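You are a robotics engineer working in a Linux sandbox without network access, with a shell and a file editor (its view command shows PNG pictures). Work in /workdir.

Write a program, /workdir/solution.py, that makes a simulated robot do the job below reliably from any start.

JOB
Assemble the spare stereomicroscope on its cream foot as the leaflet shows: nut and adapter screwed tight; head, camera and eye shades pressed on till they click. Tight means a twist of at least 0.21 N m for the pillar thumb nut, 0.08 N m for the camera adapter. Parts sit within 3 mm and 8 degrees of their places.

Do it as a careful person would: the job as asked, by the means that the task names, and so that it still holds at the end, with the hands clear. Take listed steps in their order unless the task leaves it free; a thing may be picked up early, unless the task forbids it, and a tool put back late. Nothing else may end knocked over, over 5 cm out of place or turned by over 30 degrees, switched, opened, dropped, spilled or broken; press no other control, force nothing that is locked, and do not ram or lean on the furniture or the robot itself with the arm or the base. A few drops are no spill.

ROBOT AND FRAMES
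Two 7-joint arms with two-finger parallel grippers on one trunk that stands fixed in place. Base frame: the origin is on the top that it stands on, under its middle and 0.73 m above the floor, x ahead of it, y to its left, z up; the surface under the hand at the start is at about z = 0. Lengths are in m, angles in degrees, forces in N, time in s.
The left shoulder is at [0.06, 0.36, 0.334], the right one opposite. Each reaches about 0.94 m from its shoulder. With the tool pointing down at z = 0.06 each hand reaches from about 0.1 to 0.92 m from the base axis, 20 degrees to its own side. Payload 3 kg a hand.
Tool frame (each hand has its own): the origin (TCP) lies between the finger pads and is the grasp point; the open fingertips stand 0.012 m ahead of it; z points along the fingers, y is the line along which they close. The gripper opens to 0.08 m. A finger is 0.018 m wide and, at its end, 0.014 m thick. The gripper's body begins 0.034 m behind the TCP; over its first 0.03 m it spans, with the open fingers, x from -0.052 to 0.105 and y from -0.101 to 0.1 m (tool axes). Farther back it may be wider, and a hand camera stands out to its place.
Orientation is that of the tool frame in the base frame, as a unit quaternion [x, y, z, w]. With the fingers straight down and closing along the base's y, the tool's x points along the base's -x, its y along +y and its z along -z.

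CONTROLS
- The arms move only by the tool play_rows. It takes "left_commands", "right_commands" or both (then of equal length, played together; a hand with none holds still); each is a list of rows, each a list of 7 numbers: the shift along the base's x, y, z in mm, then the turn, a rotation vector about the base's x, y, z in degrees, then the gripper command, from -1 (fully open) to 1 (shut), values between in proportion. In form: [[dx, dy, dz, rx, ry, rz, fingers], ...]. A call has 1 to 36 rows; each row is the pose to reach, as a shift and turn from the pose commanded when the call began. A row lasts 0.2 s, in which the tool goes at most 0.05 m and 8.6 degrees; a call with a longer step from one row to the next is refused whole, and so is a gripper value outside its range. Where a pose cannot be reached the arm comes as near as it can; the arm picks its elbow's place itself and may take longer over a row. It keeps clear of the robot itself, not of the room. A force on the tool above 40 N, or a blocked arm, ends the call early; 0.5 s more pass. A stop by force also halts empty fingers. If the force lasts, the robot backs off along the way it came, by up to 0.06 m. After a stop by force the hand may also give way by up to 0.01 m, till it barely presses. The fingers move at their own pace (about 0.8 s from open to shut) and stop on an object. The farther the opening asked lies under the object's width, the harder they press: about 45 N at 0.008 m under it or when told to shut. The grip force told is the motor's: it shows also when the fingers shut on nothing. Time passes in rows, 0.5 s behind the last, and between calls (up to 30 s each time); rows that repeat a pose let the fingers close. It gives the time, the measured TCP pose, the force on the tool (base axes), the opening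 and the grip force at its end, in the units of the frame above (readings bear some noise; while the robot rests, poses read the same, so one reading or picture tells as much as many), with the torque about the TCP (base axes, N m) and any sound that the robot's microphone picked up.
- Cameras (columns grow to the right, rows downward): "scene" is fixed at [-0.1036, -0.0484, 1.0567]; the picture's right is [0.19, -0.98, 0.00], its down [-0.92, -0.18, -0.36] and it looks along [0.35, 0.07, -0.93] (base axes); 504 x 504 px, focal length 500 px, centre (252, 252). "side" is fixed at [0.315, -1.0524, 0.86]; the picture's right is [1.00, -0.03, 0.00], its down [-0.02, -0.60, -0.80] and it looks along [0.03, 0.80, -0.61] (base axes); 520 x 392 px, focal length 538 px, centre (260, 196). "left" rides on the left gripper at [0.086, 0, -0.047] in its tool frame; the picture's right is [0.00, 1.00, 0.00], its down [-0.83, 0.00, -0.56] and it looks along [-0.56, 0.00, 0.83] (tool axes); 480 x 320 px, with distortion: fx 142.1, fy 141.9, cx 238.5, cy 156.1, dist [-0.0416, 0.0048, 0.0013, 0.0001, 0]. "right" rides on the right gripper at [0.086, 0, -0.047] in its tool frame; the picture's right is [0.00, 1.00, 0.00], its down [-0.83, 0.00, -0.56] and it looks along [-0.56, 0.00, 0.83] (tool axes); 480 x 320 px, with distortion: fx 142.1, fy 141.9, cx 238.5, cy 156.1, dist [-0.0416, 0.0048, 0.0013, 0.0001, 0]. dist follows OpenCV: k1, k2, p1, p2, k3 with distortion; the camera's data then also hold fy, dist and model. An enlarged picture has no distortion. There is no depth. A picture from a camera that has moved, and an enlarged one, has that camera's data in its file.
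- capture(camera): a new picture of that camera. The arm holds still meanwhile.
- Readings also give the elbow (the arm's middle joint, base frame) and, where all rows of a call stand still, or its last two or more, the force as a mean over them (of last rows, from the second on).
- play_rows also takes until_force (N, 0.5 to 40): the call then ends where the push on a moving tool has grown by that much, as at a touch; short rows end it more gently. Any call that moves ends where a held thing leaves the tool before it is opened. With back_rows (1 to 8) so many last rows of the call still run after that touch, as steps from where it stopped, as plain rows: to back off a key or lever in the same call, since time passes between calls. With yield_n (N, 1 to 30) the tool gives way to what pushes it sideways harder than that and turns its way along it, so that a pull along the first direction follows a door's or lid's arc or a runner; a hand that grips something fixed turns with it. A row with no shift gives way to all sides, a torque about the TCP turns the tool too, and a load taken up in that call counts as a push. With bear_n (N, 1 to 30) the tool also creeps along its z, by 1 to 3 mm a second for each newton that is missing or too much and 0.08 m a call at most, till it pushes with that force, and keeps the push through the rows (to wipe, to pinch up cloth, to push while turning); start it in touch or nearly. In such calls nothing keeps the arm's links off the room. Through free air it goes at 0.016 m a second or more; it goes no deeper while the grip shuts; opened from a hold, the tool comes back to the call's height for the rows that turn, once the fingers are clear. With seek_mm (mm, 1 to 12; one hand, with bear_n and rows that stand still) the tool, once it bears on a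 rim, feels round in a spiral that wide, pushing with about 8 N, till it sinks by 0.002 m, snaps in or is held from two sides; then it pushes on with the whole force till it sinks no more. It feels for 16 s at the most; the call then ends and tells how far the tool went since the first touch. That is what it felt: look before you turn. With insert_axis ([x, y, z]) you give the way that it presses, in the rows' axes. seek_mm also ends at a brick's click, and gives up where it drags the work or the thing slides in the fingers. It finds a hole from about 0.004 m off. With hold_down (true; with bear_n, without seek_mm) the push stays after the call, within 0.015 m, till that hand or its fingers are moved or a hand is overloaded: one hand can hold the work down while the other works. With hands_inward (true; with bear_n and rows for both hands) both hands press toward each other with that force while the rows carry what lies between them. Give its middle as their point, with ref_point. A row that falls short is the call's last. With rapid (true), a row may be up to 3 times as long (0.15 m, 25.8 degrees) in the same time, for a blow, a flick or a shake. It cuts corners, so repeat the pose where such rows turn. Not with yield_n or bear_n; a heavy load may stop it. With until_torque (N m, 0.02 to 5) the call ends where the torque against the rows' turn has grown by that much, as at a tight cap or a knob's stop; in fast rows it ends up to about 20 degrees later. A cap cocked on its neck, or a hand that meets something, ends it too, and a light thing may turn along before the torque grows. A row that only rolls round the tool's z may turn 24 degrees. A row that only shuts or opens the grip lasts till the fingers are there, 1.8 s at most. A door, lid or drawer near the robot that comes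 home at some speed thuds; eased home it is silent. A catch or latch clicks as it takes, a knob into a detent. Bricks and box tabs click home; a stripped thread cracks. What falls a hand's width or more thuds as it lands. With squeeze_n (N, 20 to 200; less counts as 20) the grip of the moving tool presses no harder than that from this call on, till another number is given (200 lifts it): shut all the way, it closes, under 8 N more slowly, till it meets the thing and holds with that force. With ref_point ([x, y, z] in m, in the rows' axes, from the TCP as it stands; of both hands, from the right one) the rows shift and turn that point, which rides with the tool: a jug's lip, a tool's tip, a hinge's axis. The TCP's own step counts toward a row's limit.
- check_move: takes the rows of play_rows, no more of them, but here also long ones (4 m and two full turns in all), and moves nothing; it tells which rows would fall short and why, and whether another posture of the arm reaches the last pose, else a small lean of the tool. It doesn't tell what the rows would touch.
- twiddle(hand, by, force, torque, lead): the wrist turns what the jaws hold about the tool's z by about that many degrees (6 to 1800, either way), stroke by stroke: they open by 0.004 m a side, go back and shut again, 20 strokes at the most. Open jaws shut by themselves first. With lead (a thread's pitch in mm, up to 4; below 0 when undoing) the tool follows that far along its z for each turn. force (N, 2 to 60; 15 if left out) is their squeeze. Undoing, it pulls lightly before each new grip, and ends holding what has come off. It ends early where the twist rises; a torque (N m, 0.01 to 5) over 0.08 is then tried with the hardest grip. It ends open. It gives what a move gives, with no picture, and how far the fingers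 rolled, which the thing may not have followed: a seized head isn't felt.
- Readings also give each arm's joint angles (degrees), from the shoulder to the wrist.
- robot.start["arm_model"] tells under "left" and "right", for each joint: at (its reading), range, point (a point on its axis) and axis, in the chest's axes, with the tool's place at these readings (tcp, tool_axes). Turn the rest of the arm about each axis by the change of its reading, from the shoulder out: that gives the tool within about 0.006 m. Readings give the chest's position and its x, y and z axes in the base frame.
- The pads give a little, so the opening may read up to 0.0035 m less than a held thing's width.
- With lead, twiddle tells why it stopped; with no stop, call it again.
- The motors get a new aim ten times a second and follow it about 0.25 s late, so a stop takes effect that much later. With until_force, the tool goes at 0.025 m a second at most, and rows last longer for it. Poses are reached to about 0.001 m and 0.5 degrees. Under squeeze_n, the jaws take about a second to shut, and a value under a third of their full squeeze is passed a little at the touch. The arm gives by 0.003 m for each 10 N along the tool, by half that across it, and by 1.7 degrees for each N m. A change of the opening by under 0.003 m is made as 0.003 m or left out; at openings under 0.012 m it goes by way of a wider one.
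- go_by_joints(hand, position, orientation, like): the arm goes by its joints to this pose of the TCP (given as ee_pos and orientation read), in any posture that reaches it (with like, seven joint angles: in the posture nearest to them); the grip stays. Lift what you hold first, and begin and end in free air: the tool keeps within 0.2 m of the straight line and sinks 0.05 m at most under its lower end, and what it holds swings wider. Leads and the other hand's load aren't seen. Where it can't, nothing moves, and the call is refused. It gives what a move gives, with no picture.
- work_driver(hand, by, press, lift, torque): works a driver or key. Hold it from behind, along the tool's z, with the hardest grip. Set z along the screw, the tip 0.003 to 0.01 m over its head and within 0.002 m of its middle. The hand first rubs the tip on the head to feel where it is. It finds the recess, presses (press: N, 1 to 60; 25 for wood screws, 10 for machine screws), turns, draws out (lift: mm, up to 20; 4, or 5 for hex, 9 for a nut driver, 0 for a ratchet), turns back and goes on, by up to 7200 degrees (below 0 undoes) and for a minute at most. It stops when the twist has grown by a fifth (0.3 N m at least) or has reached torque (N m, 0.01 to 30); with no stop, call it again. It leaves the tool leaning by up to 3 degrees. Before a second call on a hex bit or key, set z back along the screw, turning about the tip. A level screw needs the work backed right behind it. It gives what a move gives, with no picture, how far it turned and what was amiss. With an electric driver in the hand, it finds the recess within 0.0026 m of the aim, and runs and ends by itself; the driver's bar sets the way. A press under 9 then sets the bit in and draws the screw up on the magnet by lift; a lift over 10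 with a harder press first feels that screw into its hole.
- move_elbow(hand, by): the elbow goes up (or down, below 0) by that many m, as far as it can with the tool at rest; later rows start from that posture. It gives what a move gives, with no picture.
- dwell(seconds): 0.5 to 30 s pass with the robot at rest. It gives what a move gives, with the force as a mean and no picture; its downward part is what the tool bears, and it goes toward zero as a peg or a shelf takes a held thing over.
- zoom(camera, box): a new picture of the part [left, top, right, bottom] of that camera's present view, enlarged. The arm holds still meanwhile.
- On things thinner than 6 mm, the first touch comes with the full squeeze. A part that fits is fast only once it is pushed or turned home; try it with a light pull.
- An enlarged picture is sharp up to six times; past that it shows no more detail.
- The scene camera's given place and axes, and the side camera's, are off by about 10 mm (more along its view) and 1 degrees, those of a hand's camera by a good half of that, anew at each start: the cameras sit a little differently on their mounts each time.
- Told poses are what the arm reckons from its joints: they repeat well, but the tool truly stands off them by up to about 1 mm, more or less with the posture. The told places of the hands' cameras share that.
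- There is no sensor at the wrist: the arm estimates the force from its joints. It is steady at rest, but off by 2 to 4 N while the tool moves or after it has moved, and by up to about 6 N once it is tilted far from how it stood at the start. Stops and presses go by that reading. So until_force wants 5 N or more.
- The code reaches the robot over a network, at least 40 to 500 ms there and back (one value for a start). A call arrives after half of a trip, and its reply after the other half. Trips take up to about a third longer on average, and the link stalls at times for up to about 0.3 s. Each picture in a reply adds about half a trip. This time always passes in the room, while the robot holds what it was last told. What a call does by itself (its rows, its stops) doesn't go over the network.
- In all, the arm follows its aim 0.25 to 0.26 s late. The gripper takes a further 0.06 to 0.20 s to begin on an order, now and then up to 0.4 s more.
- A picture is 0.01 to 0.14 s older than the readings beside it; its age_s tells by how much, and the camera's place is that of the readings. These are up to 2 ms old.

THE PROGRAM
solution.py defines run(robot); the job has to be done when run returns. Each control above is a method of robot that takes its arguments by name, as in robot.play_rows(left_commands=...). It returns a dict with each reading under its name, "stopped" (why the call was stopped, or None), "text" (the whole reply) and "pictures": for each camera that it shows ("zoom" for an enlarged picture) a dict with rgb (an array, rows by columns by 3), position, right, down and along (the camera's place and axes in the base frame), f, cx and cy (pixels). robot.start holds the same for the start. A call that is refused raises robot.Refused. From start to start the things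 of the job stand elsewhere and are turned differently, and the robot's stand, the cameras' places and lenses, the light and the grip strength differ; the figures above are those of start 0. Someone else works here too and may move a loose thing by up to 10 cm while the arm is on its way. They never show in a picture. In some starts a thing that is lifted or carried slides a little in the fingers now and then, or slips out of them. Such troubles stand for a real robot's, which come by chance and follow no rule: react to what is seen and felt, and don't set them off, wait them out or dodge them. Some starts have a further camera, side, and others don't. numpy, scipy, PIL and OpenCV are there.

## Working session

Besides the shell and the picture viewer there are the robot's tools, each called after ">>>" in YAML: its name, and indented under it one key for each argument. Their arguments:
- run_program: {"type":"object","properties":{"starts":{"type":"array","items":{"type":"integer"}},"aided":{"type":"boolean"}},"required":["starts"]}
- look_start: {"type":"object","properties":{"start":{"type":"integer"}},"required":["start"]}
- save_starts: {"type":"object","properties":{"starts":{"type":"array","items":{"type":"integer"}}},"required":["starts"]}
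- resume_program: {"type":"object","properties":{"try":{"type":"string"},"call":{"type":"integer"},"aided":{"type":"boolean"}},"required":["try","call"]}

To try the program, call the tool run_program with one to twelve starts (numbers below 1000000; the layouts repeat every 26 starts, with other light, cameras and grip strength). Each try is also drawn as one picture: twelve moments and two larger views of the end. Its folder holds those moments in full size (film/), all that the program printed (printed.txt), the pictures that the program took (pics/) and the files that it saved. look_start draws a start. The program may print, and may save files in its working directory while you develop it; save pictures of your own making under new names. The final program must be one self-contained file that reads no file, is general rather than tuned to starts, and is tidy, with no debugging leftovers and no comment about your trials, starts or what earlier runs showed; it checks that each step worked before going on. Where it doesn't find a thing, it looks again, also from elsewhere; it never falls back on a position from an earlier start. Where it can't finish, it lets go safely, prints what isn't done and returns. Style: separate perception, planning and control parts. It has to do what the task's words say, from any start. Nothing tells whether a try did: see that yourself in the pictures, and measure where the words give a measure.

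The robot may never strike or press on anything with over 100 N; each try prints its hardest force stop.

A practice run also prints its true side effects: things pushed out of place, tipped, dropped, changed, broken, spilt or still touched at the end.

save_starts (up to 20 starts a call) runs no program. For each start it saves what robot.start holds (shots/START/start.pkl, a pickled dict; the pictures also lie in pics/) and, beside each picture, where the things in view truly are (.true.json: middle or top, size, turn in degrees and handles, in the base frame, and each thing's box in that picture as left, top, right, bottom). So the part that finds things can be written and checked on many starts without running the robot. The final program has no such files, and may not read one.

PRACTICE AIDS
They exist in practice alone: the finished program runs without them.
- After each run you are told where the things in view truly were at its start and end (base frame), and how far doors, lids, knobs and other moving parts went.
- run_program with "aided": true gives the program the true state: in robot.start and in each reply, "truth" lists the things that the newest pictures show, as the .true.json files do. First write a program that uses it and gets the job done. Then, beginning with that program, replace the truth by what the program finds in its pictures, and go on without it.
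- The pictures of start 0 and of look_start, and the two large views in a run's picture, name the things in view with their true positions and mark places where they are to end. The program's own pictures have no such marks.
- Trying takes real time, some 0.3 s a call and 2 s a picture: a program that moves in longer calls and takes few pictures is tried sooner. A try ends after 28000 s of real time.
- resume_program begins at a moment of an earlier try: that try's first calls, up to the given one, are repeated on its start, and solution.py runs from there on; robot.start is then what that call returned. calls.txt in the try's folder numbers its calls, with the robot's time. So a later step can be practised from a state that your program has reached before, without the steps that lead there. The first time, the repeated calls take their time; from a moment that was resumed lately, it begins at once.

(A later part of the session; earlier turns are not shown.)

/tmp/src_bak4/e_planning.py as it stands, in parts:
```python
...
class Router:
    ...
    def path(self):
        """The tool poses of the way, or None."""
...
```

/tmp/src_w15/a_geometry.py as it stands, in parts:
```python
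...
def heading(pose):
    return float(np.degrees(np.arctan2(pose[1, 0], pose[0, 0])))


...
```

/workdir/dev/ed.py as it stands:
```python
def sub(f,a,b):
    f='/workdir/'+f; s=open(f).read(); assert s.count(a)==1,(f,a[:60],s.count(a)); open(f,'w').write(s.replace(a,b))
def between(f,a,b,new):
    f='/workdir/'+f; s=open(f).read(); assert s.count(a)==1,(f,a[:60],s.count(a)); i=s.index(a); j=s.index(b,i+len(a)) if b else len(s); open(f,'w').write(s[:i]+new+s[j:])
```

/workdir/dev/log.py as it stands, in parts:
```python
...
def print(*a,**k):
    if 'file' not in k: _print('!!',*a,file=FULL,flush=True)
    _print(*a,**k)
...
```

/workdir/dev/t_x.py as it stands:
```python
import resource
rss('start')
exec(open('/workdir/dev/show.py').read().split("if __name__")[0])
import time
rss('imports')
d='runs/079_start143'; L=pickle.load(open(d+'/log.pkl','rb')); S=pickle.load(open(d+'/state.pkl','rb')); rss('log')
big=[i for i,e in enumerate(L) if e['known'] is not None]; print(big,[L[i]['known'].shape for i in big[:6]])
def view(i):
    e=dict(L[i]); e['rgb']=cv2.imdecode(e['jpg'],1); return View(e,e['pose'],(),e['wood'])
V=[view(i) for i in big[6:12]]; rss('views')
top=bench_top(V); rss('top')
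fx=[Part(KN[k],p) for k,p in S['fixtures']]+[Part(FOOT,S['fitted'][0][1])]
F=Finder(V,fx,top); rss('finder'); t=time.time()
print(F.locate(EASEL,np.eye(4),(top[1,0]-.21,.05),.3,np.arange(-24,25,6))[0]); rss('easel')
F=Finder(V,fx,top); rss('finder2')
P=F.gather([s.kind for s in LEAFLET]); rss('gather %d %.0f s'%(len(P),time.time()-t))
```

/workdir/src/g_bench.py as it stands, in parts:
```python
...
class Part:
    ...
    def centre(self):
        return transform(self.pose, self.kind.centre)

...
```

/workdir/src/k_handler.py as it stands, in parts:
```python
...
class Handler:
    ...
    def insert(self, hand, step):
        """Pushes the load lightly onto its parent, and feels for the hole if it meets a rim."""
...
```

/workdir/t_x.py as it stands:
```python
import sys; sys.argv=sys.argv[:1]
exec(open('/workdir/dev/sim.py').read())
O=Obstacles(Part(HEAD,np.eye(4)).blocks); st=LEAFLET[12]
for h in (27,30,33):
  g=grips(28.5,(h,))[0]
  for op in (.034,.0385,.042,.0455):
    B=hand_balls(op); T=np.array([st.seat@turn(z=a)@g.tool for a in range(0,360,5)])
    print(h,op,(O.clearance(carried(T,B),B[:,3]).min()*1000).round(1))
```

```bash
cd /workdir && cat src/c_vision.py && sed -n 70,82p src/g_bench.py
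```

```text
# ======================================================================================
# Perception: fitting solids to the edges in a picture
# ======================================================================================

def camera_pose(picture):
    pose = shift(*picture["position"])
    pose[:3, :3] = Rotation.from_matrix(np.array([picture["right"], picture["down"], picture["along"]]).T).as_matrix()
    return pose


def lookup(image, pixels):
    """Interpolates an image at an array of (column, row) places; 0 outside it."""
    grid = np.asarray(pixels, np.float32).reshape(len(pixels), -1, 2) - 0.5
    return cv2.remap(image, grid, None, cv2.INTER_LINEAR).reshape(np.shape(pixels)[:-1] + image.shape[2:])


class View:
    """An undistorted picture with the camera's pose. `cover` lists solids, in the base frame, that hide things.

    A stitched picture may have gaps: its "known" mask tells which pixels hold something.
    """
    DIRECTIONS = 8

    def __init__(self, picture, pose, cover=(), wood=None):
        self.pose, self.cover, self.wood = pose, list(cover), wood
        self.focal, self.centre = picture["f"], np.array([picture["cx"], picture["cy"]])
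        self.rgb = cv2.GaussianBlur(picture["rgb"].astype(np.float32), (0, 0), 0.8)
        self.size = np.array(self.rgb.shape[1::-1])
        known = picture.get("known", np.ones(self.rgb.shape[:2], np.uint8))
        self.known = cv2.erode(known, np.ones((9, 9), np.uint8), borderValue=0) > 0
        self.slopes = [cv2.Sobel(self.rgb, -1, *order, scale=1 / 8) * self.known[..., None] for order in ((1, 0), (0, 1))]
        grain = np.median(np.sqrt((self.slopes[0] ** 2 + self.slopes[1] ** 2).sum(axis=2))[self.known])
        self.faint = 1.5 * grain + 1.0
        self.edge_maps = {}

    @property
    def eye(self):
        return self.pose[:3, 3]

    def behind(self, solids):
        """The same view with more cover."""
        twin = copy.copy(self)
        twin.cover = self.cover + list(solids)
        return twin

    def project(self, points):
        local = transform(inverse(self.pose), points)
        return self.centre + self.focal * local[..., :2] / np.maximum(local[..., 2:], 1e-3)

    def shows(self, pixels):
        places = np.clip(pixels, 0, self.size - 1).astype(int)
        return self.known[places[..., 1], places[..., 0]]

    def on_level(self, pixels, height=0.0):
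        """Where the rays through these pixels meet a level plane."""
        flat = (np.asarray(pixels, float) - self.centre) / self.focal
        rays = np.concatenate([flat, np.ones_like(flat[..., :1])], axis=-1) @ self.pose[:3, :3].T
        return self.eye + rays * (height - self.eye[2]) / np.minimum(rays[..., 2:], -1e-3)

    def pixel_size(self, point):
        return transform(inverse(self.pose), point)[2] / self.focal

    def clarity(self, slope):
        """From 0 for no edge to 1 for a plain one."""
        return slope ** 2 / (slope ** 2 + self.faint ** 2)

    def edge_map(self, spread):
        """For each direction, how plain an edge that runs across it is within `spread` pixels of each pixel."""
        if spread not in self.edge_maps:
            across, down = self.slopes
            xx, xy, yy = ((a * b).sum(axis=2) for a, b in ((across, across), (across, down), (down, down)))
            xx, xy, yy = (cv2.GaussianBlur(term, (0, 0), 0.8) for term in (xx, xy, yy))
            slope = np.sqrt(np.hypot(xx - yy, 2 * xy))
            plain = self.clarity(slope / 2) * (slope >= 0.6 * cv2.dilate(slope, np.ones((5, 5), np.uint8)))
            doubled = np.arctan2(2 * xy, xx - yy)
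            disc = cv2.getStructuringElement(cv2.MORPH_ELLIPSE, (2 * spread + 1,) * 2)
            maps = [plain * np.maximum(np.cos(doubled - 2 * np.pi * k / self.DIRECTIONS), 0) ** 3
                    for k in range(self.DIRECTIONS)]
            self.edge_maps[spread] = np.array([cv2.GaussianBlur(cv2.dilate(m, disc), (0, 0), spread / 2 + 0.5)
                                               for m in maps])
        return self.edge_maps[spread]

    def colouring(self, paints):
        """For each of the paints, how well each pixel matches it, from 0 to 1."""
        red, green, blue = np.moveaxis(np.log(self.rgb + 8) - self.wood, -1, 0)
        level = (red + green + blue) / 3
        return np.array([np.clip(np.minimum(level - least, greatest - level) / 0.3 + 0.5, 0, 1)
                         / (1 + (np.hypot(red - green - redness, blue - green - blueness) / stray) ** 4)
                         for redness, blueness, stray, least, greatest in paints.values()], np.float32)

    @cached_property
    def foreground(self):
        """How unlike both the wood and the mat each pixel is. Where those two meet counts as ground."""
        grounds = self.colouring(GROUNDS)
        seam = np.minimum(*(cv2.dilate(ground, np.ones((7, 7), np.uint8)) for ground in grounds[:2]))
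        return 1 - np.maximum(grounds.max(axis=0), seam)

    @cached_property
    def paint_maps(self):
        return self.colouring(PAINTS) * self.foreground

    def open_pixels(self):
        """Which pixels hold something other than the cover."""
        mask = self.known.astype(np.uint8)
        for solid in self.cover:
            corners = solid.corners(10 * MM)
            corners[:, 2] = np.minimum(corners[:, 2], self.eye[2] - 0.02)
            cv2.fillConvexPoly(mask, cv2.convexHull(self.project(corners).astype(np.int32)), 0)
        return mask > 0

    def patches(self, kind, pose):
        """Points on the faces that a part turns to the camera (base frame), and their paints."""
        points, paints = kind.skin
        points = transform(pose, points)
        order = np.argsort(np.linalg.norm(points - self.eye, axis=1))
        cell = 1.9 * kind.grain / self.pixel_size(transform(pose, kind.centre))
        nearest = order[np.unique(self.project(points[order]) // cell @ (1, 1000), return_index=True)[1]]
        return points[nearest], paints[nearest]

    def colour_match(self, part):
        """How well the visible faces of a part match its paints, from 0 to 1."""
        points, paints = self.patches(part.kind, part.pose)
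        seen = self.unhidden([], np.eye(4), points)
        columns, rows = self.project(points[seen]).astype(int).T
        return self.paint_maps[paints[seen], rows, columns].sum() / max(len(rows), 1)

    def unhidden(self, solids, pose, points):
        """Which of a part's points (part frame) are in the picture and not hidden."""
        seen = self.shows(self.project(transform(pose, points)))
        eye = transform(inverse(pose), self.eye)
        for solid in list(solids) + placed(self.cover, inverse(pose)):
            seen[seen] = ~solid.hides(points[seen], eye)
        return seen

    def outline(self, solids, pose, spacing=7):
        """The visible edge points of a part (part frame), with their pixels and the edges' normals there."""
        eye = transform(inverse(pose), self.eye)
        step = spacing * self.pixel_size(transform(pose @ solids[0].at, (0, 0, solids[0].top)))
        points, tangents = (np.concatenate(group) for group in zip(*(s.edges(eye, abs(step)) for s in solids)))
        seen = self.unhidden(solids, pose, points)
        points, tangents = points[seen], tangents[seen]
        pixels = self.project(transform(pose, points))
        along = unit(self.project(transform(pose, points + 0.1 * MM * tangents)) - pixels)
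        return points, pixels, along[:, ::-1] * (1, -1)

    def nearest_edges(self, pixels, normals, reach):
        """How far along each normal the likeliest edge lies, and how plain it is."""
        offsets = np.arange(-reach - 1, reach + 1.1, 0.5)
        tangents = normals[:, ::-1] * (1, -1)
        probes = (pixels[:, None, None] + offsets[:, None, None] * normals[:, None, None]
                  + np.array([-2, 0, 2])[:, None] * tangents[:, None, None])
        across, down = (lookup(slope, probes).mean(axis=2) for slope in self.slopes)
        slope, sideways = (np.linalg.norm(across * v[:, None, :1] + down * v[:, None, 1:], axis=2)
                           for v in (normals, tangents))
        before, middle, after = slope[:, :-2], slope[:, 1:-1], slope[:, 2:]
        plain = self.clarity(np.maximum(middle - 1.5 * sideways[:, 1:-1], 0)) * ((middle > before) & (middle >= after))
        pick = np.arange(len(pixels)), (plain * middle ** 0.3 * np.exp(-(offsets[1:-1] / reach) ** 2)).argmax(axis=1)
        bend = np.minimum(before[pick] - 2 * middle[pick] + after[pick], -1e-6)
        return offsets[1:-1][pick[1]] + np.clip(0.25 * (before[pick] - after[pick]) / bend, -0.5, 0.5), plain[pick]


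def camera_matrix(picture):
    return np.array([[picture["f"], 0, picture["cx"] - 0.5], [0, picture["f"], picture["cy"] - 0.5], [0, 0, 1]])


def stitched(pictures, low, high):
    """Joins pictures taken from one place into one that looks straight down, a pixel to each mm of the table."""
    x, y, z = pictures[0]["position"]
    size = tuple(int(side / MM) for side in np.subtract(high, low)[::-1])
    whole = dict(position=(x, y, z), right=(0, -1, 0), down=(-1, 0, 0), along=(0, 0, -1),
                 f=z / MM, cx=(high[1] - y) / MM, cy=(high[0] - x) / MM)
    rays = camera_pose(whole)[:3, :3] @ np.linalg.inv(camera_matrix(whole))
    total = np.zeros(size[::-1] + (4,), np.float32)
    for picture in pictures:
        rgb = picture["rgb"].astype(np.float32)
        weight = np.outer(*(np.hanning(side) + 0.01 for side in rgb.shape[:2])).astype(np.float32)[..., None]
        warp = camera_matrix(picture) @ camera_pose(picture)[:3, :3].T @ rays
        total += cv2.warpPerspective(np.dstack([rgb * weight, weight]), warp, size,
                                     flags=cv2.INTER_LINEAR | cv2.WARP_INVERSE_MAP)
    weight = total[..., 3:]
    return dict(whole, rgb=(total[..., :3] / np.maximum(weight, 1e-6)).astype(np.uint8),
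                known=(weight[..., 0] > 5e-5).astype(np.uint8))


@dataclass
class Fit:
    pose: np.ndarray
    support: float = 0.0                # the share of the visible edges that the pictures bear out
    information: np.ndarray = None      # inverse covariance of a shift (m) and turn (radians) in the part frame
    count: int = 0                      # of the points tried on those edges

    @property
    def evidence(self):
        """Rates fits of different shapes: an edge that is seen counts far more than one that is not."""
        return self.count * (self.support - 0.2)


def nudged(pose, twist):
    return pose @ shift(*twist[:3]) @ turn(*np.degrees(twist[3:]))


def twist_between(start, end):
    change = inverse(start) @ end
    return np.append(change[:3, 3], np.radians(rotation_between(np.eye(4), change)))


def search(view, solids, poses, reach, axes=((1, 0, 0), (0, 1, 0))):
    """The pose that best lines up with the edges, among these poses shifted by up to `reach` along two axes."""
    best = Fit(poses[0], -1.0)
    for pose in poses:
        points, pixels, normals = view.outline(solids, pose, spacing=10)
        if len(points) < 8:
            continue
        every = len(points) // 160 + 1
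        points, pixels, normals = transform(pose, points[::every]), pixels[::every], normals[::every]
        pixel = view.pixel_size(points.mean(axis=0))
        spread = int(np.clip(reach / pixel / 30, 1, 4))
        count = int(min(reach / pixel / spread / 1.5, 30)) + 1
        steps = np.linspace(-reach, reach, 2 * count + 1)
        shifts = np.stack(np.meshgrid(steps, steps), axis=-1).reshape(-1, 2)
        flow = np.array([view.project(points + MM * np.array(axis)) - pixels for axis in axes]) / MM
        places = (pixels + (shifts @ flow.reshape(2, -1)).reshape(len(shifts), -1, 2)).astype(int)
        places = np.clip(places, 0, view.size - 1)
        bins = np.round(np.arctan2(normals[:, 1], normals[:, 0]) / np.pi * View.DIRECTIONS).astype(int)
        scores = view.edge_map(spread)[bins % View.DIRECTIONS, places[..., 1], places[..., 0]].mean(axis=1)
        if scores.max() > best.support:
            best = Fit(shift(*shifts[scores.argmax()] @ np.array(axes)) @ pose, float(scores.max()))
    return best


def refine(views, solids, pose, doubt, prior=None, reaches=(5, 4, 3, 2, 1.5, 1.5)):
    """Pulls a part's edges onto those in the views.

    `doubt` tells how far the pose may differ from `prior`: along the part's axes in mm, about them in degrees.
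    """
    prior = pose if prior is None else prior
    stiffness = np.diag(1 / np.append(np.multiply(doubt[:3], MM), np.radians(doubt[3:])) ** 2)
    fit = Fit(pose, 0.0, stiffness)
    for reach in reaches:
        rows, misses, plain = [], [], []
        for view in views:
            points, pixels, normals = view.outline(solids, fit.pose)
            if len(points) < 8:
                continue
            offsets, clarity = view.nearest_edges(pixels, normals, reach)
            flow = np.array([view.project(transform(fit.pose, points + 0.1 * MM * axis)) - pixels for axis in np.eye(3)])
            lever = np.einsum("anp,np->na", flow, normals) / (0.1 * MM)
            rows.append(np.hstack([lever, np.cross(points, lever)]))
            misses.append(offsets)
            plain.append(clarity)
        if not rows:
            return Fit(fit.pose, 0.0, stiffness)
        rows, misses, plain = np.concatenate(rows), np.concatenate(misses), np.concatenate(plain)
        step, pull = np.zeros(6), stiffness @ twist_between(fit.pose, prior)
        for _ in range(4):
            weights = 0.5 * plain / (1 + ((misses - rows @ step) / (0.35 * reach)) ** 2) ** 2
            information = (rows.T * weights) @ rows
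            step = np.linalg.solve(information + stiffness, (rows.T * weights) @ misses + pull)
        support = float(np.mean(plain * (np.abs(misses - rows @ step) < 1.0)))
        fit = Fit(nudged(fit.pose, step), support, information, len(misses))
    return fit


def relocate(views, part, doubt, frame=None, reach=0.0, swings=(0,), axes=((1, 0, 0), (0, 1, 0))):
    """Finds a part near where it was thought to be. Its freedom is told along and about the axes of `frame`:
    `doubt` as for refine, and a search by `reach` along two axes and by `swings` about the third."""
    frame = shift(*part.centre) if frame is None else frame
    relative = inverse(frame) @ part.pose
    solids, start = placed(part.kind.solids, relative), frame
    if reach:
        poses = [frame @ turn(*swing * np.cross(*axes)) for swing in swings]
        start = search(views[-1], solids, poses, reach, np.array(axes) @ frame[:3, :3].T).pose
    fit = refine(views, solids, start, doubt)
    return replace(fit, pose=fit.pose @ relative)


def convincing(support, colour_match):
    return (support - 0.2) * (colour_match + 0.15) > 0.04


def identify(views, kind, spot, reach):
    """The pose of a part that rests or leans, on any of its sides, within reach of a spot on its floor; or None.
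    Views from postures far apart agree only roughly, so each may place the part for itself."""
    def lowered(pose):
        return shift(z=spot[2] - transform(pose, kind.hull)[:, 2].min()) @ pose

    def judged(pose):
        fits = [relocate([view], Part(kind, pose), (3, 3, 0.2, 0.1, 0.1, 4), None, 5 * MM) for view in views]
        matches = [view.colour_match(Part(kind, fit.pose)) for fit, view in zip(fits, views)]
        return (np.dot([fit.evidence for fit in fits], matches),
                nudged(pose, np.median([twist_between(pose, fit.pose) for fit in fits], axis=0)),
                convincing(np.mean([fit.support for fit in fits]) - 0.05, np.mean(matches)))

    def options(rests):
        for rest in rests:
            period = kind.period if abs(rest[2, 2]) > 0.99 else 360
            poses = [lowered(shift(*spot) @ turn(z=angle) @ rest) for angle in np.arange(0, period or 1, 10)]
            for view, sector in itertools.product(views[:2], np.array_split(poses, len(poses) // 13 + 1)):
                yield judged(search(view, kind.solids, sector, reach).pose)

    resting = max(options(kind.rests), key=lambda option: option[0])
    steep = [] if kind.period else [turn(y=angle) @ shift(*-kind.centre) for angle in (30, 45, 60, 120, 135, 150)]
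    leaning = max([resting, *options(steep)], key=lambda option: option[0])
    for step in (10, 7, 4, 2):
        pivot = shift(*transform(leaning[1], kind.centre))
        tilts = [pivot @ turn(step * np.cos(angle), step * np.sin(angle)) @ inverse(pivot)
                 for angle in np.arange(6) * np.pi / 3]
        leaning = max([leaning] + [judged(lowered(tilt @ leaning[1])) for tilt in tilts], key=lambda option: option[0])
    _, pose, sure = leaning if leaning[0] > 1.25 * resting[0] else resting
    return pose if sure else None


    def floor_under(self, point):
        """The spot under a point, on the foot's top or else on the table."""
        over_foot = (np.abs(transform(inverse(self.foot.pose), point)[:2]) < FOOT_SIZE[:2]).all()
        return np.append(point[:2], FOOT_SIZE[2] if over_foot else 0.0)

    def inside_another(self, part):
        middle = transform(part.pose, part.kind.mass_centre)
        return Obstacles([block for other in self.parts(part) for block in other.blocks]).clearance(middle[None], 0) < -4 * MM

    def forget(self, part):
        self.loose = [other for other in self.loose if other is not part]
        self.perched = None if part is self.perched else self.perched
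```

```bash
cd /workdir && cat src/h_eyes.py src/j_observer.py
```

```text
# ======================================================================================
# Perception: the hand cameras
# ======================================================================================

PALM = rod("robot", 1, -100, -34, core=(29, 100))
PAD = rod("robot", 1, -11, 12.5, core=(9, 6.3))
KNUCKLE = rod("robot", 1, -36, -9, core=(10, 13))


def hand_solids(opening):
    return [PALM] + [solid.moved(shift(y=side * (opening / 2 + offset)))
                     for side in (1, -1) for solid, offset in ((PAD, 7 * MM), (KNUCKLE, 20 * MM))]


@dataclass
class Sheet:
    """A stitched picture of the table, the camera's pose as it was told, and what of the robot was in the way."""
    picture: dict
    told: np.ndarray
    cover: list


@dataclass
class Sighting:
    """The camera's pose as it was told, the foot's pose in the camera's frame, and how much that counts."""
    told: np.ndarray
    seen: np.ndarray
    weight: np.ndarray


class HandCamera:
    """Takes enlarged pictures, and corrects the pose that is told with them by what calibration found."""
    POSE_SPREAD = np.array([0.3 * MM] * 3 + [np.radians(0.08)] * 3)
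    MOUNT_SPREAD = np.array([6 * MM, 6 * MM, 10 * MM] + [np.radians(0.8)] * 3)

    def __init__(self, arm):
        self.arm = arm
        self.lens = arm.link.robot.start["pictures"][arm.hand]
        self.told_mounts = [inverse(arm.pose) @ camera_pose(self.lens)]
        self.size = np.array(self.lens["rgb"].shape[1::-1])
        self.correction, self.wood = np.eye(4), None

    @property
    def mount(self):
        """The camera's pose in the tool frame."""
        first = self.told_mounts[0]
        return nudged(first, np.mean([twist_between(first, m) for m in self.told_mounts], axis=0)) @ self.correction

    def pixels_of(self, points):
        """Where points fall in the camera's present, distorted picture, and how far ahead of it they lie."""
        local = transform(inverse(self.arm.pose @ self.mount), points)
        flat = local[..., :2] / np.maximum(local[..., 2:], 1e-3)
        square = np.minimum((flat ** 2).sum(axis=-1, keepdims=True), 4.0)
        bend = 1 + self.lens["dist"][0] * square + self.lens["dist"][1] * square ** 2
        return (self.lens["cx"], self.lens["cy"]) + self.lens["f"] * bend * flat, local[..., 2]

    def box_at(self, middle, share):
        """The box round a pixel that takes this share of the picture's width."""
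        half = np.clip(share, 1 / 6, 1) * self.size / 2
        middle = np.clip(middle, half, self.size - half)
        return [int(round(edge)) for edge in (*middle - half, *middle + half)]

    def box_round(self, point, radius):
        middle, depth = self.pixels_of(point)
        distance = np.linalg.norm(point - (self.arm.pose @ self.mount)[:3, 3])
        return self.box_at(middle, 2 * radius * self.lens["f"] * distance / max(depth, 0.01) ** 2 / self.size[1])

    def zoom(self, box):
        picture = self.arm.link.call("zoom", camera=self.arm.hand, box=box)["pictures"]["zoom"]
        self.told_mounts.append(inverse(self.arm.pose) @ camera_pose(picture))
        return picture

    def scan(self, low, high, cover):
        """A sheet of a rectangle of the table, as far as the camera sees it past the fingers."""
        spots = np.array([(x, y, 0) for x in np.arange(low[0], high[0], 0.02) for y in np.arange(low[1], high[1], 0.02)])
        pixels, depths = self.pixels_of(spots)
        pixels = pixels[(depths > 0) & ((pixels > 0) & (pixels < self.size * (1, 0.64))).all(axis=1)]
        share = 0.27
        stride = 0.92 * share * self.size
        cells, counts = np.unique((pixels - pixels.min(axis=0)) // stride, axis=0, return_counts=True)
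        tiles = [self.zoom(self.box_at(pixels.min(axis=0) + (cell + 0.5) * stride, share)) for cell in cells[counts > 12]]
        picture = stitched(tiles, low, high)
        self.wood = wood_tone(picture)
        return Sheet(picture, camera_pose(tiles[0]), cover + placed(hand_solids(self.arm.opening), self.arm.pose))

    def overview(self, sheet):
        pose = sheet.told @ self.correction @ inverse(sheet.told) @ camera_pose(sheet.picture)
        return View(sheet.picture, pose, sheet.cover, wood_tone(sheet.picture))

    def look(self, point, radius):
        picture = self.zoom(self.box_round(point, radius))
        view = View(picture, camera_pose(picture) @ self.correction, wood=self.wood)
        return view.behind(placed(hand_solids(self.arm.opening), self.tool_in(view)))

    def tool_in(self, view):
        return view.pose @ inverse(self.mount)

    def aimed(self, point, distance, bearing, slant, lean):
        """The tool pose from which the camera sees a point from `slant` off the vertical, with the tool at `lean`."""
        pose = turn(z=bearing) @ turn(y=-lean) @ FINGERS_DOWN
        back = (turn(z=bearing) @ turn(y=-slant))[:3, 2]
        pose[:3, 3] = point + distance * back - (pose @ self.mount)[:3, 3]
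        return pose

    def calibrate(self, sightings, foot):
        """Finds the correction under which all the sightings put the foot in one place on the table.
        Returns how far the worst of them stays beside that place."""
        def unpack(x):
            return nudged(np.eye(4), x[:6]), foot.pose @ shift(*x[6:8]) @ turn(z=np.degrees(x[8]))

        def misses(x):
            correction, place = unpack(x)
            return np.concatenate([s.weight @ twist_between(s.told @ correction @ s.seen, place) for s in sightings]
                                  + [x[:6] / self.MOUNT_SPREAD])

        self.correction, foot.pose = unpack(least_squares(misses, np.zeros(9), loss="soft_l1", x_scale=0.01).x)
        return max(gap(levelled(s.told @ self.correction @ s.seen), foot.pose) for s in sightings)

    def sighting(self, view, fit):
        spread = np.linalg.inv(fit.information + np.eye(6)) + np.diag(self.POSE_SPREAD ** 2)
        return Sighting(view.pose @ inverse(self.correction), inverse(view.pose) @ fit.pose,
                        np.linalg.cholesky(np.linalg.inv(spread)).T)


# ======================================================================================
# Perception: keeping the model of the bench up to date
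# ======================================================================================

class Observer:
    """Measures single parts from close by."""

    # From where a part is examined, the best first: how much farther off than its size asks for, the slant and the
    # tool's lean.
    STANDPOINTS = (((0, 45, 12), (0.06, 30, 0)), ((0.12, 45, 12), (0.16, 25, 0)), ((0.24, 40, 5), (0.24, 20, -10)))

    def __init__(self, mover):
        self.mover, self.bench = mover, mover.bench
        self.cameras = {hand: HandCamera(arm) for hand, arm in mover.arms.items()}

    def look(self, hand, point, radius):
        """A view of the surroundings of a point, with the hands and what they hold as cover."""
        view, load = self.cameras[hand].look(point, radius), self.mover.loads[hand]
        if self.mover.steadying:
            arm = self.mover.arms[self.mover.steadying]
            view = view.behind(placed(hand_solids(arm.opening), arm.pose))
        return view.behind(placed(load.part.kind.solids, self.cameras[hand].tool_in(view) @ load.in_tool) if load else ())

    def find_load(self, hand):
        """Looks at a held part. It is where it was last seen, unless the view shows better that it has slid between
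        the pads. A long slide has to show more plainly than a short one."""
        camera, load = self.cameras[hand], self.mover.loads[hand]
        kind = load.part.kind
        view = camera.look(transform(camera.arm.pose @ load.in_tool, kind.centre), kind.radius + 0.012)
        tool = camera.tool_in(view)

        def merit(fit):
            length, angle = np.linalg.norm(twist_between(tool, fit.pose @ inverse(load.as_gripped)).reshape(2, 3), axis=1)
            return fit.support + 0.6 * view.colour_match(Part(kind, fit.pose)) - 12 * length - 0.17 * angle

        steady = relocate([view], Part(kind, tool @ load.in_tool), (0.5, 0.7, 0.5, 0.3, 0.7, 0.3), tool)
        slid = max((relocate([view], Part(kind, tool @ load.as_gripped), (3, 0.7, 3, 0.5, 6, 0.5), tool, reach,
                             range(-swing, swing + 1, 6), ((0, 0, 1), (1, 0, 0)))
                    for reach, swing in ((0, 0), (0.005, 6), (0.012, 24))), key=merit)
        load.in_tool = inverse(tool) @ (slid if merit(slid) > merit(steady) + 0.03 else steady).pose

    def among_others(self, views, parts):
        """The views with every other part nearby as cover."""
        cover = [solid for other in self.bench.parts() for solid in other.solids
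                 if other not in parts and np.linalg.norm(other.centre - parts[0].centre) < 0.16 + other.kind.radius]
        return [view.behind(cover) for view in views]

    def bears_out(self, view, part):
        return convincing(relocate([view], part, (0.7, 0.7, 0.7, 0.3, 0.3, 0.7)).support, view.colour_match(part))

    def find_loose(self, views, part, reach):
        """Finds a part on the table near where it was; raises Trouble if the newest view does not show it."""
        views = self.among_others(views, [part])
        swings = range(-12, 13, 4) if part.kind.period or abs(part.pose[2, 2]) < 0.9 else (0,)
        part.pose = relocate(views, part, (4, 4, 0.4, 0.2, 0.2, 4), None, reach, swings).pose
        if not self.bears_out(views[-1], part):
            self.bench.forget(part)
            raise Surprise(f"the {part.kind.name} is not where it was")

    def views_round(self, part, reach):
        """Views of a part's place from three sides, as far as a free hand gets there."""
        views, distance = [], 0.12 + 1.3 * part.kind.radius
        hands = [hand for hand in HANDS[::1 if part.centre[1] > 0 else -1] if not self.mover.loads[hand]]
        for hand in hands:
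            for bearing in (-120, 0, 120) if len(views) < 2 else ():
                choices = ([self.cameras[hand].aimed(part.centre, distance + more, bearing + aside, *tilts)
                            for more, *tilts in standpoints for aside in (0, -25, 25)]
                           for standpoints in self.STANDPOINTS)
                if any(self.mover.visit(hand, poses) for poses in choices):
                    views.append(self.look(hand, part.centre, part.kind.radius + max(reach, 0.025)))
        return self.among_others(views, [part])

    def examine(self, part, reach):
        """Goes round a part that has turned up in a new place, to tell how it rests. Forgets it if it is not seen."""
        views = self.views_round(part, reach)
        part.pose = identify(views, part.kind, self.bench.floor_under(part.centre), reach) if views else None
        if part.pose is None or self.bench.inside_another(part):
            self.bench.forget(part)

    def find_assembly(self, view):
        """The foot, with what sits firmly on it, is where it was, unless the view shows better that it was pushed."""
        self.bench.reseat()
        foot, firm = self.bench.foot, self.bench.fitted[:LEAFLET.index(HEAD_STEP) + 1]
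        views, whole = self.among_others([view], firm), joined(firm, foot.pose)
        steady = relocate(views, whole, (1, 1, 0.3, 0.1, 0.1, 0.2), whole.pose)
        if steady.count < 60:
            return
        pushed = relocate(views, whole, (3, 3, 0.3, 0.1, 0.1, 2), whole.pose, 0.008, (-3, 0, 3))
        fit = pushed if pushed.support > steady.support + 0.08 else steady
        if fit.support < 0.2:
            raise Surprise("the microscope is not where it was")
        foot.pose = levelled(fit.pose)
        self.bench.reseat()

    def find_fitted(self, views, part, roughly):
        """Finds a fitted part within its play, and moves the parts fitted after it along. The head is taken to have
        turned far only if the views show that better."""
        play = 0.5 + 1.5 * self.bench.level(part.kind)
        tilt = 1.0 if part.kind is EYEPIECE else 0.25
        doubt = (min(play, 2), min(play, 2), 0.5, tilt, tilt, 2 if part.kind.period else 0.01)
        views, reach = self.among_others(views, [part]), play * MM if roughly and play > 2 else 0
        fit = relocate(views, part, doubt, part.pose, reach)
        if part.kind is HEAD and roughly:
            turned = relocate(views, part, doubt, part.pose, reach, range(-24, 25, 4))
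            fit = turned if turned.evidence > fit.evidence + 5 else fit
        self.bench.move_from(part, fit.pose @ inverse(part.pose))
        if part.kind is HEAD:
            self.bench.head_turn = wrap(heading(part.pose) - heading(self.bench.foot.pose))

    def find_seat(self, views, step, roughly):
        """Finds the part that takes this step's part, by way of the head if that carries it."""
        if self.bench.level(step.parent) > self.bench.level(HEAD):
            self.find_fitted(views, self.bench.find(HEAD), roughly)
            roughly = False
        self.find_fitted(views, self.bench.parent(step), roughly)

    def head_offset(self):
        """Goes to look at the microscope with each hand. Returns the head's pose relative to its place over the foot."""
        foot, head, offsets = self.bench.foot, self.bench.find(HEAD), []
        for (hand, camera), side in zip(self.cameras.items(), (-90, 90)):
            stations = [camera.aimed(head.centre, 0.22, side + aside, 22, 0) for aside in (0, -30, 30, -60, 60)]
            if self.mover.visit(hand, stations):
                view = self.look(hand, head.centre - 0.06 * UP, 0.13)
                self.find_assembly(view)
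                fit = relocate(self.among_others([view], [foot]), foot, (2, 2, 0.2, 0.03, 0.03, 1), foot.pose)
                foot.pose = levelled(fit.pose)
                self.bench.reseat()
                self.find_fitted([view], head, True)
                offsets.append(twist_between(self.bench.seat(HEAD_STEP), head.pose))
        if not offsets:
            raise Trouble("no hand can get a view of the head")
        return levelled(nudged(np.eye(4), np.mean(offsets, axis=0)))

    def find_on_seat(self, view, step):
        """Finds this step's part on its seat or on the way in; raises Trouble if the view does not show it there."""
        part = self.bench.perched = self.bench.perched or Part(step.kind, self.bench.seat(step))
        if step.kind is not HEAD:
            self.find_seat([view], step, True)
        seat = self.bench.seat(step)
        view, = self.among_others([view], [part])
        swings = range(-40, 41, 5) if step.kind in (CLIP, HEAD) else (0,)
        poses = [seat @ mm(z=height) @ turn(z=swing) for height in range(0, int(step.entry) + 4, 2) for swing in swings]
        part.pose = search(view, step.kind.solids, poses, 1.5 * MM, seat[:3, :2].T).pose
        part.pose = relocate([view], part, (0.8, 0.8, 3, 1.5, 1.5, 3 if step.kind.period else 0.01), part.pose).pose
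        if not self.bears_out(view, part):
            self.bench.perched = None
            raise Surprise(f"the {step.kind.name} is not to be seen on its seat")


# From where the table is scanned: the hand, its camera's place, the tool's lean and two corners of what it covers.
STATIONS = (("left", (0.36, 0.36, 0.55), -13, (0.0, 0.0), (0.85, 0.85)),
            ("left", (0.2, 0.5, 0.55), -16, (-0.08, 0.38), (0.3, 0.85)),
            ("left", (0.26, 0.14, 0.55), -16, (-0.08, -0.25), (0.7, 0.6)),
            ("right", (0.36, -0.36, 0.55), -13, (0.0, -0.62), (0.85, 0.1)),
            ("right", (0.2, -0.5, 0.55), -16, (-0.08, -0.62), (0.3, -0.38)),
            ("right", (0.26, -0.12, 0.55), -16, (-0.08, -0.55), (0.7, 0.3)))
OTHER_PLACES = ((0, 0, 0), (0.12, -0.05, 0), (-0.03, -0.1, 0.03))

# From where the foot is seen for calibration: bearing, slant, the tool's lean and distance.
FOOT_VIEWS = ((0, 25, 0, 0.28), (-70, 45, 5, 0.27), (-140, 25, 0, 0.28),
              (180, 40, 15, 0.25), (140, 25, 0, 0.22), (70, 45, 5, 0.27))


def walls(low, high):
    """The walls behind and left of the top. What lies right of the part that was seen is taken to be in use, and
    no arm is to reach round the back of the camera's pole."""
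    back, left = np.subtract(high, 8 * MM)
    return [box((back, -2, 0), (2, 2, 2)), box((-1, left, 0), (2, 2, 2)),
            box((-1, -0.01, 0), (-0.15, 0.01, 2)), box((-0.15, -0.01, 0), (-0.05, 0.01, 0.5)),
            box((-1, -2, 0), (2, low[1], 0.3 if low[1] < -0.59 else 2))]


def unseen(height):
    return box((0.12, -1, 0), (1, 1, height))


class Surveyor:
    """Finds out what is on the bench, at first and whenever a part has gone astray."""

    def __init__(self, mover, observer):
        self.mover, self.bench, self.observer, self.cameras = mover, mover.bench, observer, observer.cameras
        self.top, self.places = None, itertools.cycle(OTHER_PLACES)

    def scan(self, stations=STATIONS, offset=(0, 0, 0)):
        """Pairs of a hand and its sheet, one for each station that an empty hand can reach."""
        sheets = []
        for hand, eye, lean, low, high in stations:
            camera = self.cameras[hand]
            if not self.mover.loads[hand] and self.mover.visit(hand, [camera.aimed(np.add(eye, offset), 0, 0, 0, lean)]):
                links = [solid for arm in self.mover.arms.values() for solid in arm_solids(arm.kinematics, arm.posture)]
                sheets.append((hand, camera.scan(low, high, [link for link in links if link.at[2, 3] < eye[2] - 0.1])))
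        return sheets

    def overviews(self, sheets):
        return [self.cameras[hand].overview(sheet) for hand, sheet in sheets]

    def find_easel(self, views, spot, reach, turns):
        finder = Finder(views, [Part(STAND, np.eye(4))] + self.bench.fitted, self.top)
        merit, pose = finder.locate(EASEL, np.eye(4), spot, reach, turns)
        if merit > 0:
            self.bench.fixtures[1:] = [Part(EASEL, pose)]

    def find_foot(self, views):
        """The foot in the view that shows it best, or None. Before calibration the views do not agree."""
        found = [candidate for view in views for finder in [Finder([view], self.bench.fixtures, self.top)]
                 for spot, radius in finder.blobs() for candidate in finder.candidates([FOOT], spot, radius, False)
                 if finder.in_sight(candidate[1])]
        return max(found, key=lambda candidate: candidate[0], default=(0, None))[1]

    def follow_microscope(self, views, least):
        """Looks for the foot, with all that is on it, within a shove of where it was. Tells whether it has moved by
        more than `least`."""
        self.bench.reseat()
        foot = self.bench.foot
        whole, turns = joined(self.bench.fitted, foot.pose), heading(foot.pose) + np.arange(-42, 43, 7)
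        finder = Finder(views, self.bench.fixtures, self.top)
        merit, pose = finder.locate(whole.kind, np.eye(4), foot.pose[:2, 3], 0.12, turns)
        change, ends = levelled(pose) @ inverse(foot.pose), [foot.pose @ mm(y=y) for y in (-80, 80)]
        moved = merit > 0.15 and max(gap(change @ end, end) for end in ends) > least
        if moved:
            self.bench.move_from(foot, change)
        return moved

    def measure_foot(self):
        """Looks where a shove has left the foot."""
        if not self.follow_microscope(self.overviews(self.scan(STATIONS[2::3])), 0):
            raise Surprise("the microscope is not where it was pushed")

    def sight_foot(self, hand, bearing, slant, lean, distance, roughly):
        """The view and the fit of the foot from one side; None if the hand cannot get there."""
        camera, foot = self.cameras[hand], self.bench.foot
        if not self.mover.visit(hand, [camera.aimed(foot.centre - 0.03 * UP, distance + more, bearing + aside, slant, lean)
                                       for more in (0, 0.05) for aside in (0, -20, 20)]):
            return None
        view = camera.look(foot.centre - 0.02 * UP, 0.12)
        depths, swings = (range(-18, 19, 9), range(-4, 5, 2)) if roughly else ((-6, 0, 6), (0,))
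        poses = [along(foot.pose @ turn(z=swing), view.pose[:3, 2], depth * MM) for depth in depths for swing in swings]
        fit = refine([view], FOOT.solids, search(view, FOOT.solids, poses, 0.025).pose, (8, 8, 15, 2, 2, 2))
        return view, refine([view], FOOT.solids, fit.pose, (8, 8, 15, 2, 2, 2))

    def calibrate(self, hand):
        """Calibrates a camera on the foot. Tells whether the foot stayed in one place meanwhile."""
        camera, sightings = self.cameras[hand], []
        middle = [station for station in STATIONS if station[0] == hand][-1]
        for side in FOOT_VIEWS:
            view, fit = self.sight_foot(hand, *side, not sightings) or (None, None)
            if fit and fit.support > 0.3:
                sightings.append(camera.sighting(view, fit))
                if camera.calibrate(sightings, self.bench.foot) > 5 * MM:
                    camera.calibrate(sightings[-1:], self.bench.foot)
                    return False
            elif fit and self.follow_microscope(self.overviews(self.scan([middle])), 0.02):
                return False
        if len(sightings) < 3:
            raise Trouble(f"the {hand} camera did not see the foot from enough sides")
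        return True

    def first_look(self):
        """Scans the table till the foot is found. Where no wall has been seen yet, the arms go no farther out than
        they stood. Returns the sheets and the foot."""
        low, high = self.mover.room_taken()
        sheets, views = [], []
        for offset in OTHER_PLACES:
            for station in STATIONS:
                self.bench.room = [unseen(0.3)] + walls(low, np.maximum(high, (0.7, 0)))
                for hand, sheet in self.scan([station], offset):
                    sheets.append((hand, sheet))
                    views.append(self.cameras[hand].overview(sheet))
                    self.top = bench_top(views)
                    low, high = np.minimum(low, self.top[0]), np.maximum(high, self.top[1])
            if views:
                self.find_easel(views, (self.top[1, 0] - 0.21, 0.05), 0.3, np.arange(-24, 25, 6))
                foot = self.find_foot(views)
                if foot:
                    return sheets, foot
        raise Trouble("the microscope's foot is not to be seen")

    def explore(self):
        """Finds the walls, the leaflet and the foot, calibrates the cameras on the foot, and finds the parts."""
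        self.bench.fitted = []
        sheets, foot = self.first_look()
        self.bench.fitted, first_place = [foot], foot.pose
        self.bench.room = [unseen(0.14)] + walls(*self.top)
        for hand in reversed(HANDS):
            if not any(self.calibrate(hand) for _ in range(4)):
                raise Trouble("the microscope's foot does not stay in one place")
        views = self.overviews(self.scan() if gap(foot.pose, first_place) > 0.025 else sheets)
        self.top = bench_top(views)
        for easel in self.bench.fixtures[1:]:
            self.find_easel(views, easel.pose[:2, 3], 0.05, heading(easel.pose) + np.arange(-8, 9, 4))
        self.bench.room = walls(*self.top)
        self.bench.loose = Finder(views, self.bench.parts(), self.top).gather(self.missing())

    def known(self):
        return self.bench.parts() + [load.part for load in self.mover.loads.values() if load]

    def missing(self):
        """The kinds of the parts whose places are not known."""
        return list((Counter(step.kind for step in LEAFLET) - Counter(part.kind for part in self.known())).elements())

    def try_spot(self, kind, spot):
        """Takes a close look at a spot, if a part of this kind is still missing."""
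        if kind in self.missing():
            self.bench.loose.append(Part(kind, shift(*self.bench.floor_under(np.append(spot, 0))) @ kind.usual_rest))
            self.observer.examine(self.bench.loose[-1], 0.025)

    def search_foot(self, views, kind):
        """Looks for a part on the foot's top and close round it."""
        foot = self.bench.foot
        pillar = Part(Kind("pillar", FOOT.solids[3:]), foot.pose)
        finder = Finder(views, self.bench.parts(foot) + [pillar], self.top)
        for height, reach in ((FOOT_SIZE[2], 0.08), (0, 0.12)):
            merit, pose = max((finder.locate(kind, shift(z=height) @ rest, foot.pose[:2, 3], reach) for rest in kind.rests),
                              key=lambda fit: fit[0])
            if merit > 0:
                self.try_spot(kind, transform(pose, kind.centre)[:2])

    def update(self, views):
        """Forgets the parts that the views show to be gone, and looks for all that are missing."""
        finder = Finder(views, self.bench.fixtures + self.bench.fitted, self.top)
        self.bench.loose = [part for part in self.bench.loose if not finder.in_sight(part) or finder.confirms(part)]
        finder.note(self.bench.loose)
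        found = finder.gather(self.missing(), any_rest=True)
        self.bench.loose += found
        for part in found:
            self.observer.examine(part, 0.012)
        for kind in dict.fromkeys(self.missing()):
            for spot in finder.leftovers(kind)[:3]:
                self.try_spot(kind, spot)
            if kind in self.missing():
                self.search_foot(views, kind)

    def review(self):
        """Scans the table again, each time from other places."""
        views = self.overviews(self.scan(offset=next(self.places)))
        if views:
            self.follow_microscope(views, 6 * MM)
            self.update(views)
```

```bash
cd /workdir && cp -r src /tmp/src_w16 && grep -n "paint_maps\|\.foreground\|colouring" src/*.py dev/*.py | cut -c1-150 && export OMP_NUM_THREADS=1 OPENBLAS_NUM_THREADS=1 && cat >> dev/t_x.py <<'E'
for p in sorted(P,key=lambda p:(p.kind.name,round(p.centre[0],2))): print(p.kind.name,np.round(p.centre*1000,1),round(heading(p.pose),1))
print(top)
E
python3 dev/t_x.py > /tmp/before.txt; head -12 /tmp/before.txt
python3 - <<'E'
import sys; sys.path.insert(0,'dev')
from ed import sub
help(sub)
E
```

```text
src/c_vision.py:83:    def colouring(self, paints):
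src/c_vision.py:94:        grounds = self.colouring(GROUNDS)
src/c_vision.py:99:    def paint_maps(self):
src/c_vision.py:100:        return self.colouring(PAINTS) * self.foreground
src/c_vision.py:125:        return self.paint_maps[paints[seen], rows, columns].sum() / max(len(rows), 1)
src/c_wsurvey.py:15:        wood = cv2.erode(((view.colouring(GROUNDS)[0] > 0.7) & view.known).astype(np.uint8), np.ones((7, 7), np.uint8))
src/c_wsurvey.py:25:        self.views = [view.behind(()) for view in views if view.paint_maps.size]
src/c_wsurvey.py:37:            self.maps.append(np.pad(np.where(free, view.paint_maps - 0.5, 0), ((0, 0), (1, 1), (1, 1))))
src/c_wsurvey.py:117:            mask = cv2.erode(np.uint8(free), square) * (view.foreground > 0.5)
dev/t_match.py:7:    if n==8: montage([np.uint8(255*np.dstack([m[0,1:-1,1:-1]+.5,m[1,1:-1,1:-1]+.5,v.foreground])) for v,m in list(zip(V,F.maps))[1:3]
start 10 peak 10
imports 100 peak 99
log 144 peak 144
[0, 1, 2, 3, 4, 5, 18, 19, 20, 21, 22, 23, 53, 54, 55, 56, 57, 58] [(850, 850), (380, 469), (779, 850), (850, 720), (380, 240), (779, 850)]
views 274 peak 274
top 266 peak 338
finder 505 peak 505
0.0
easel 487 peak 625
finder2 612 peak 625
gather 18 40 s 507 peak 625
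binocular head [316.6 -52.   34.5] -53.2
Help on function sub in module ed:

sub(f, a, b)
```

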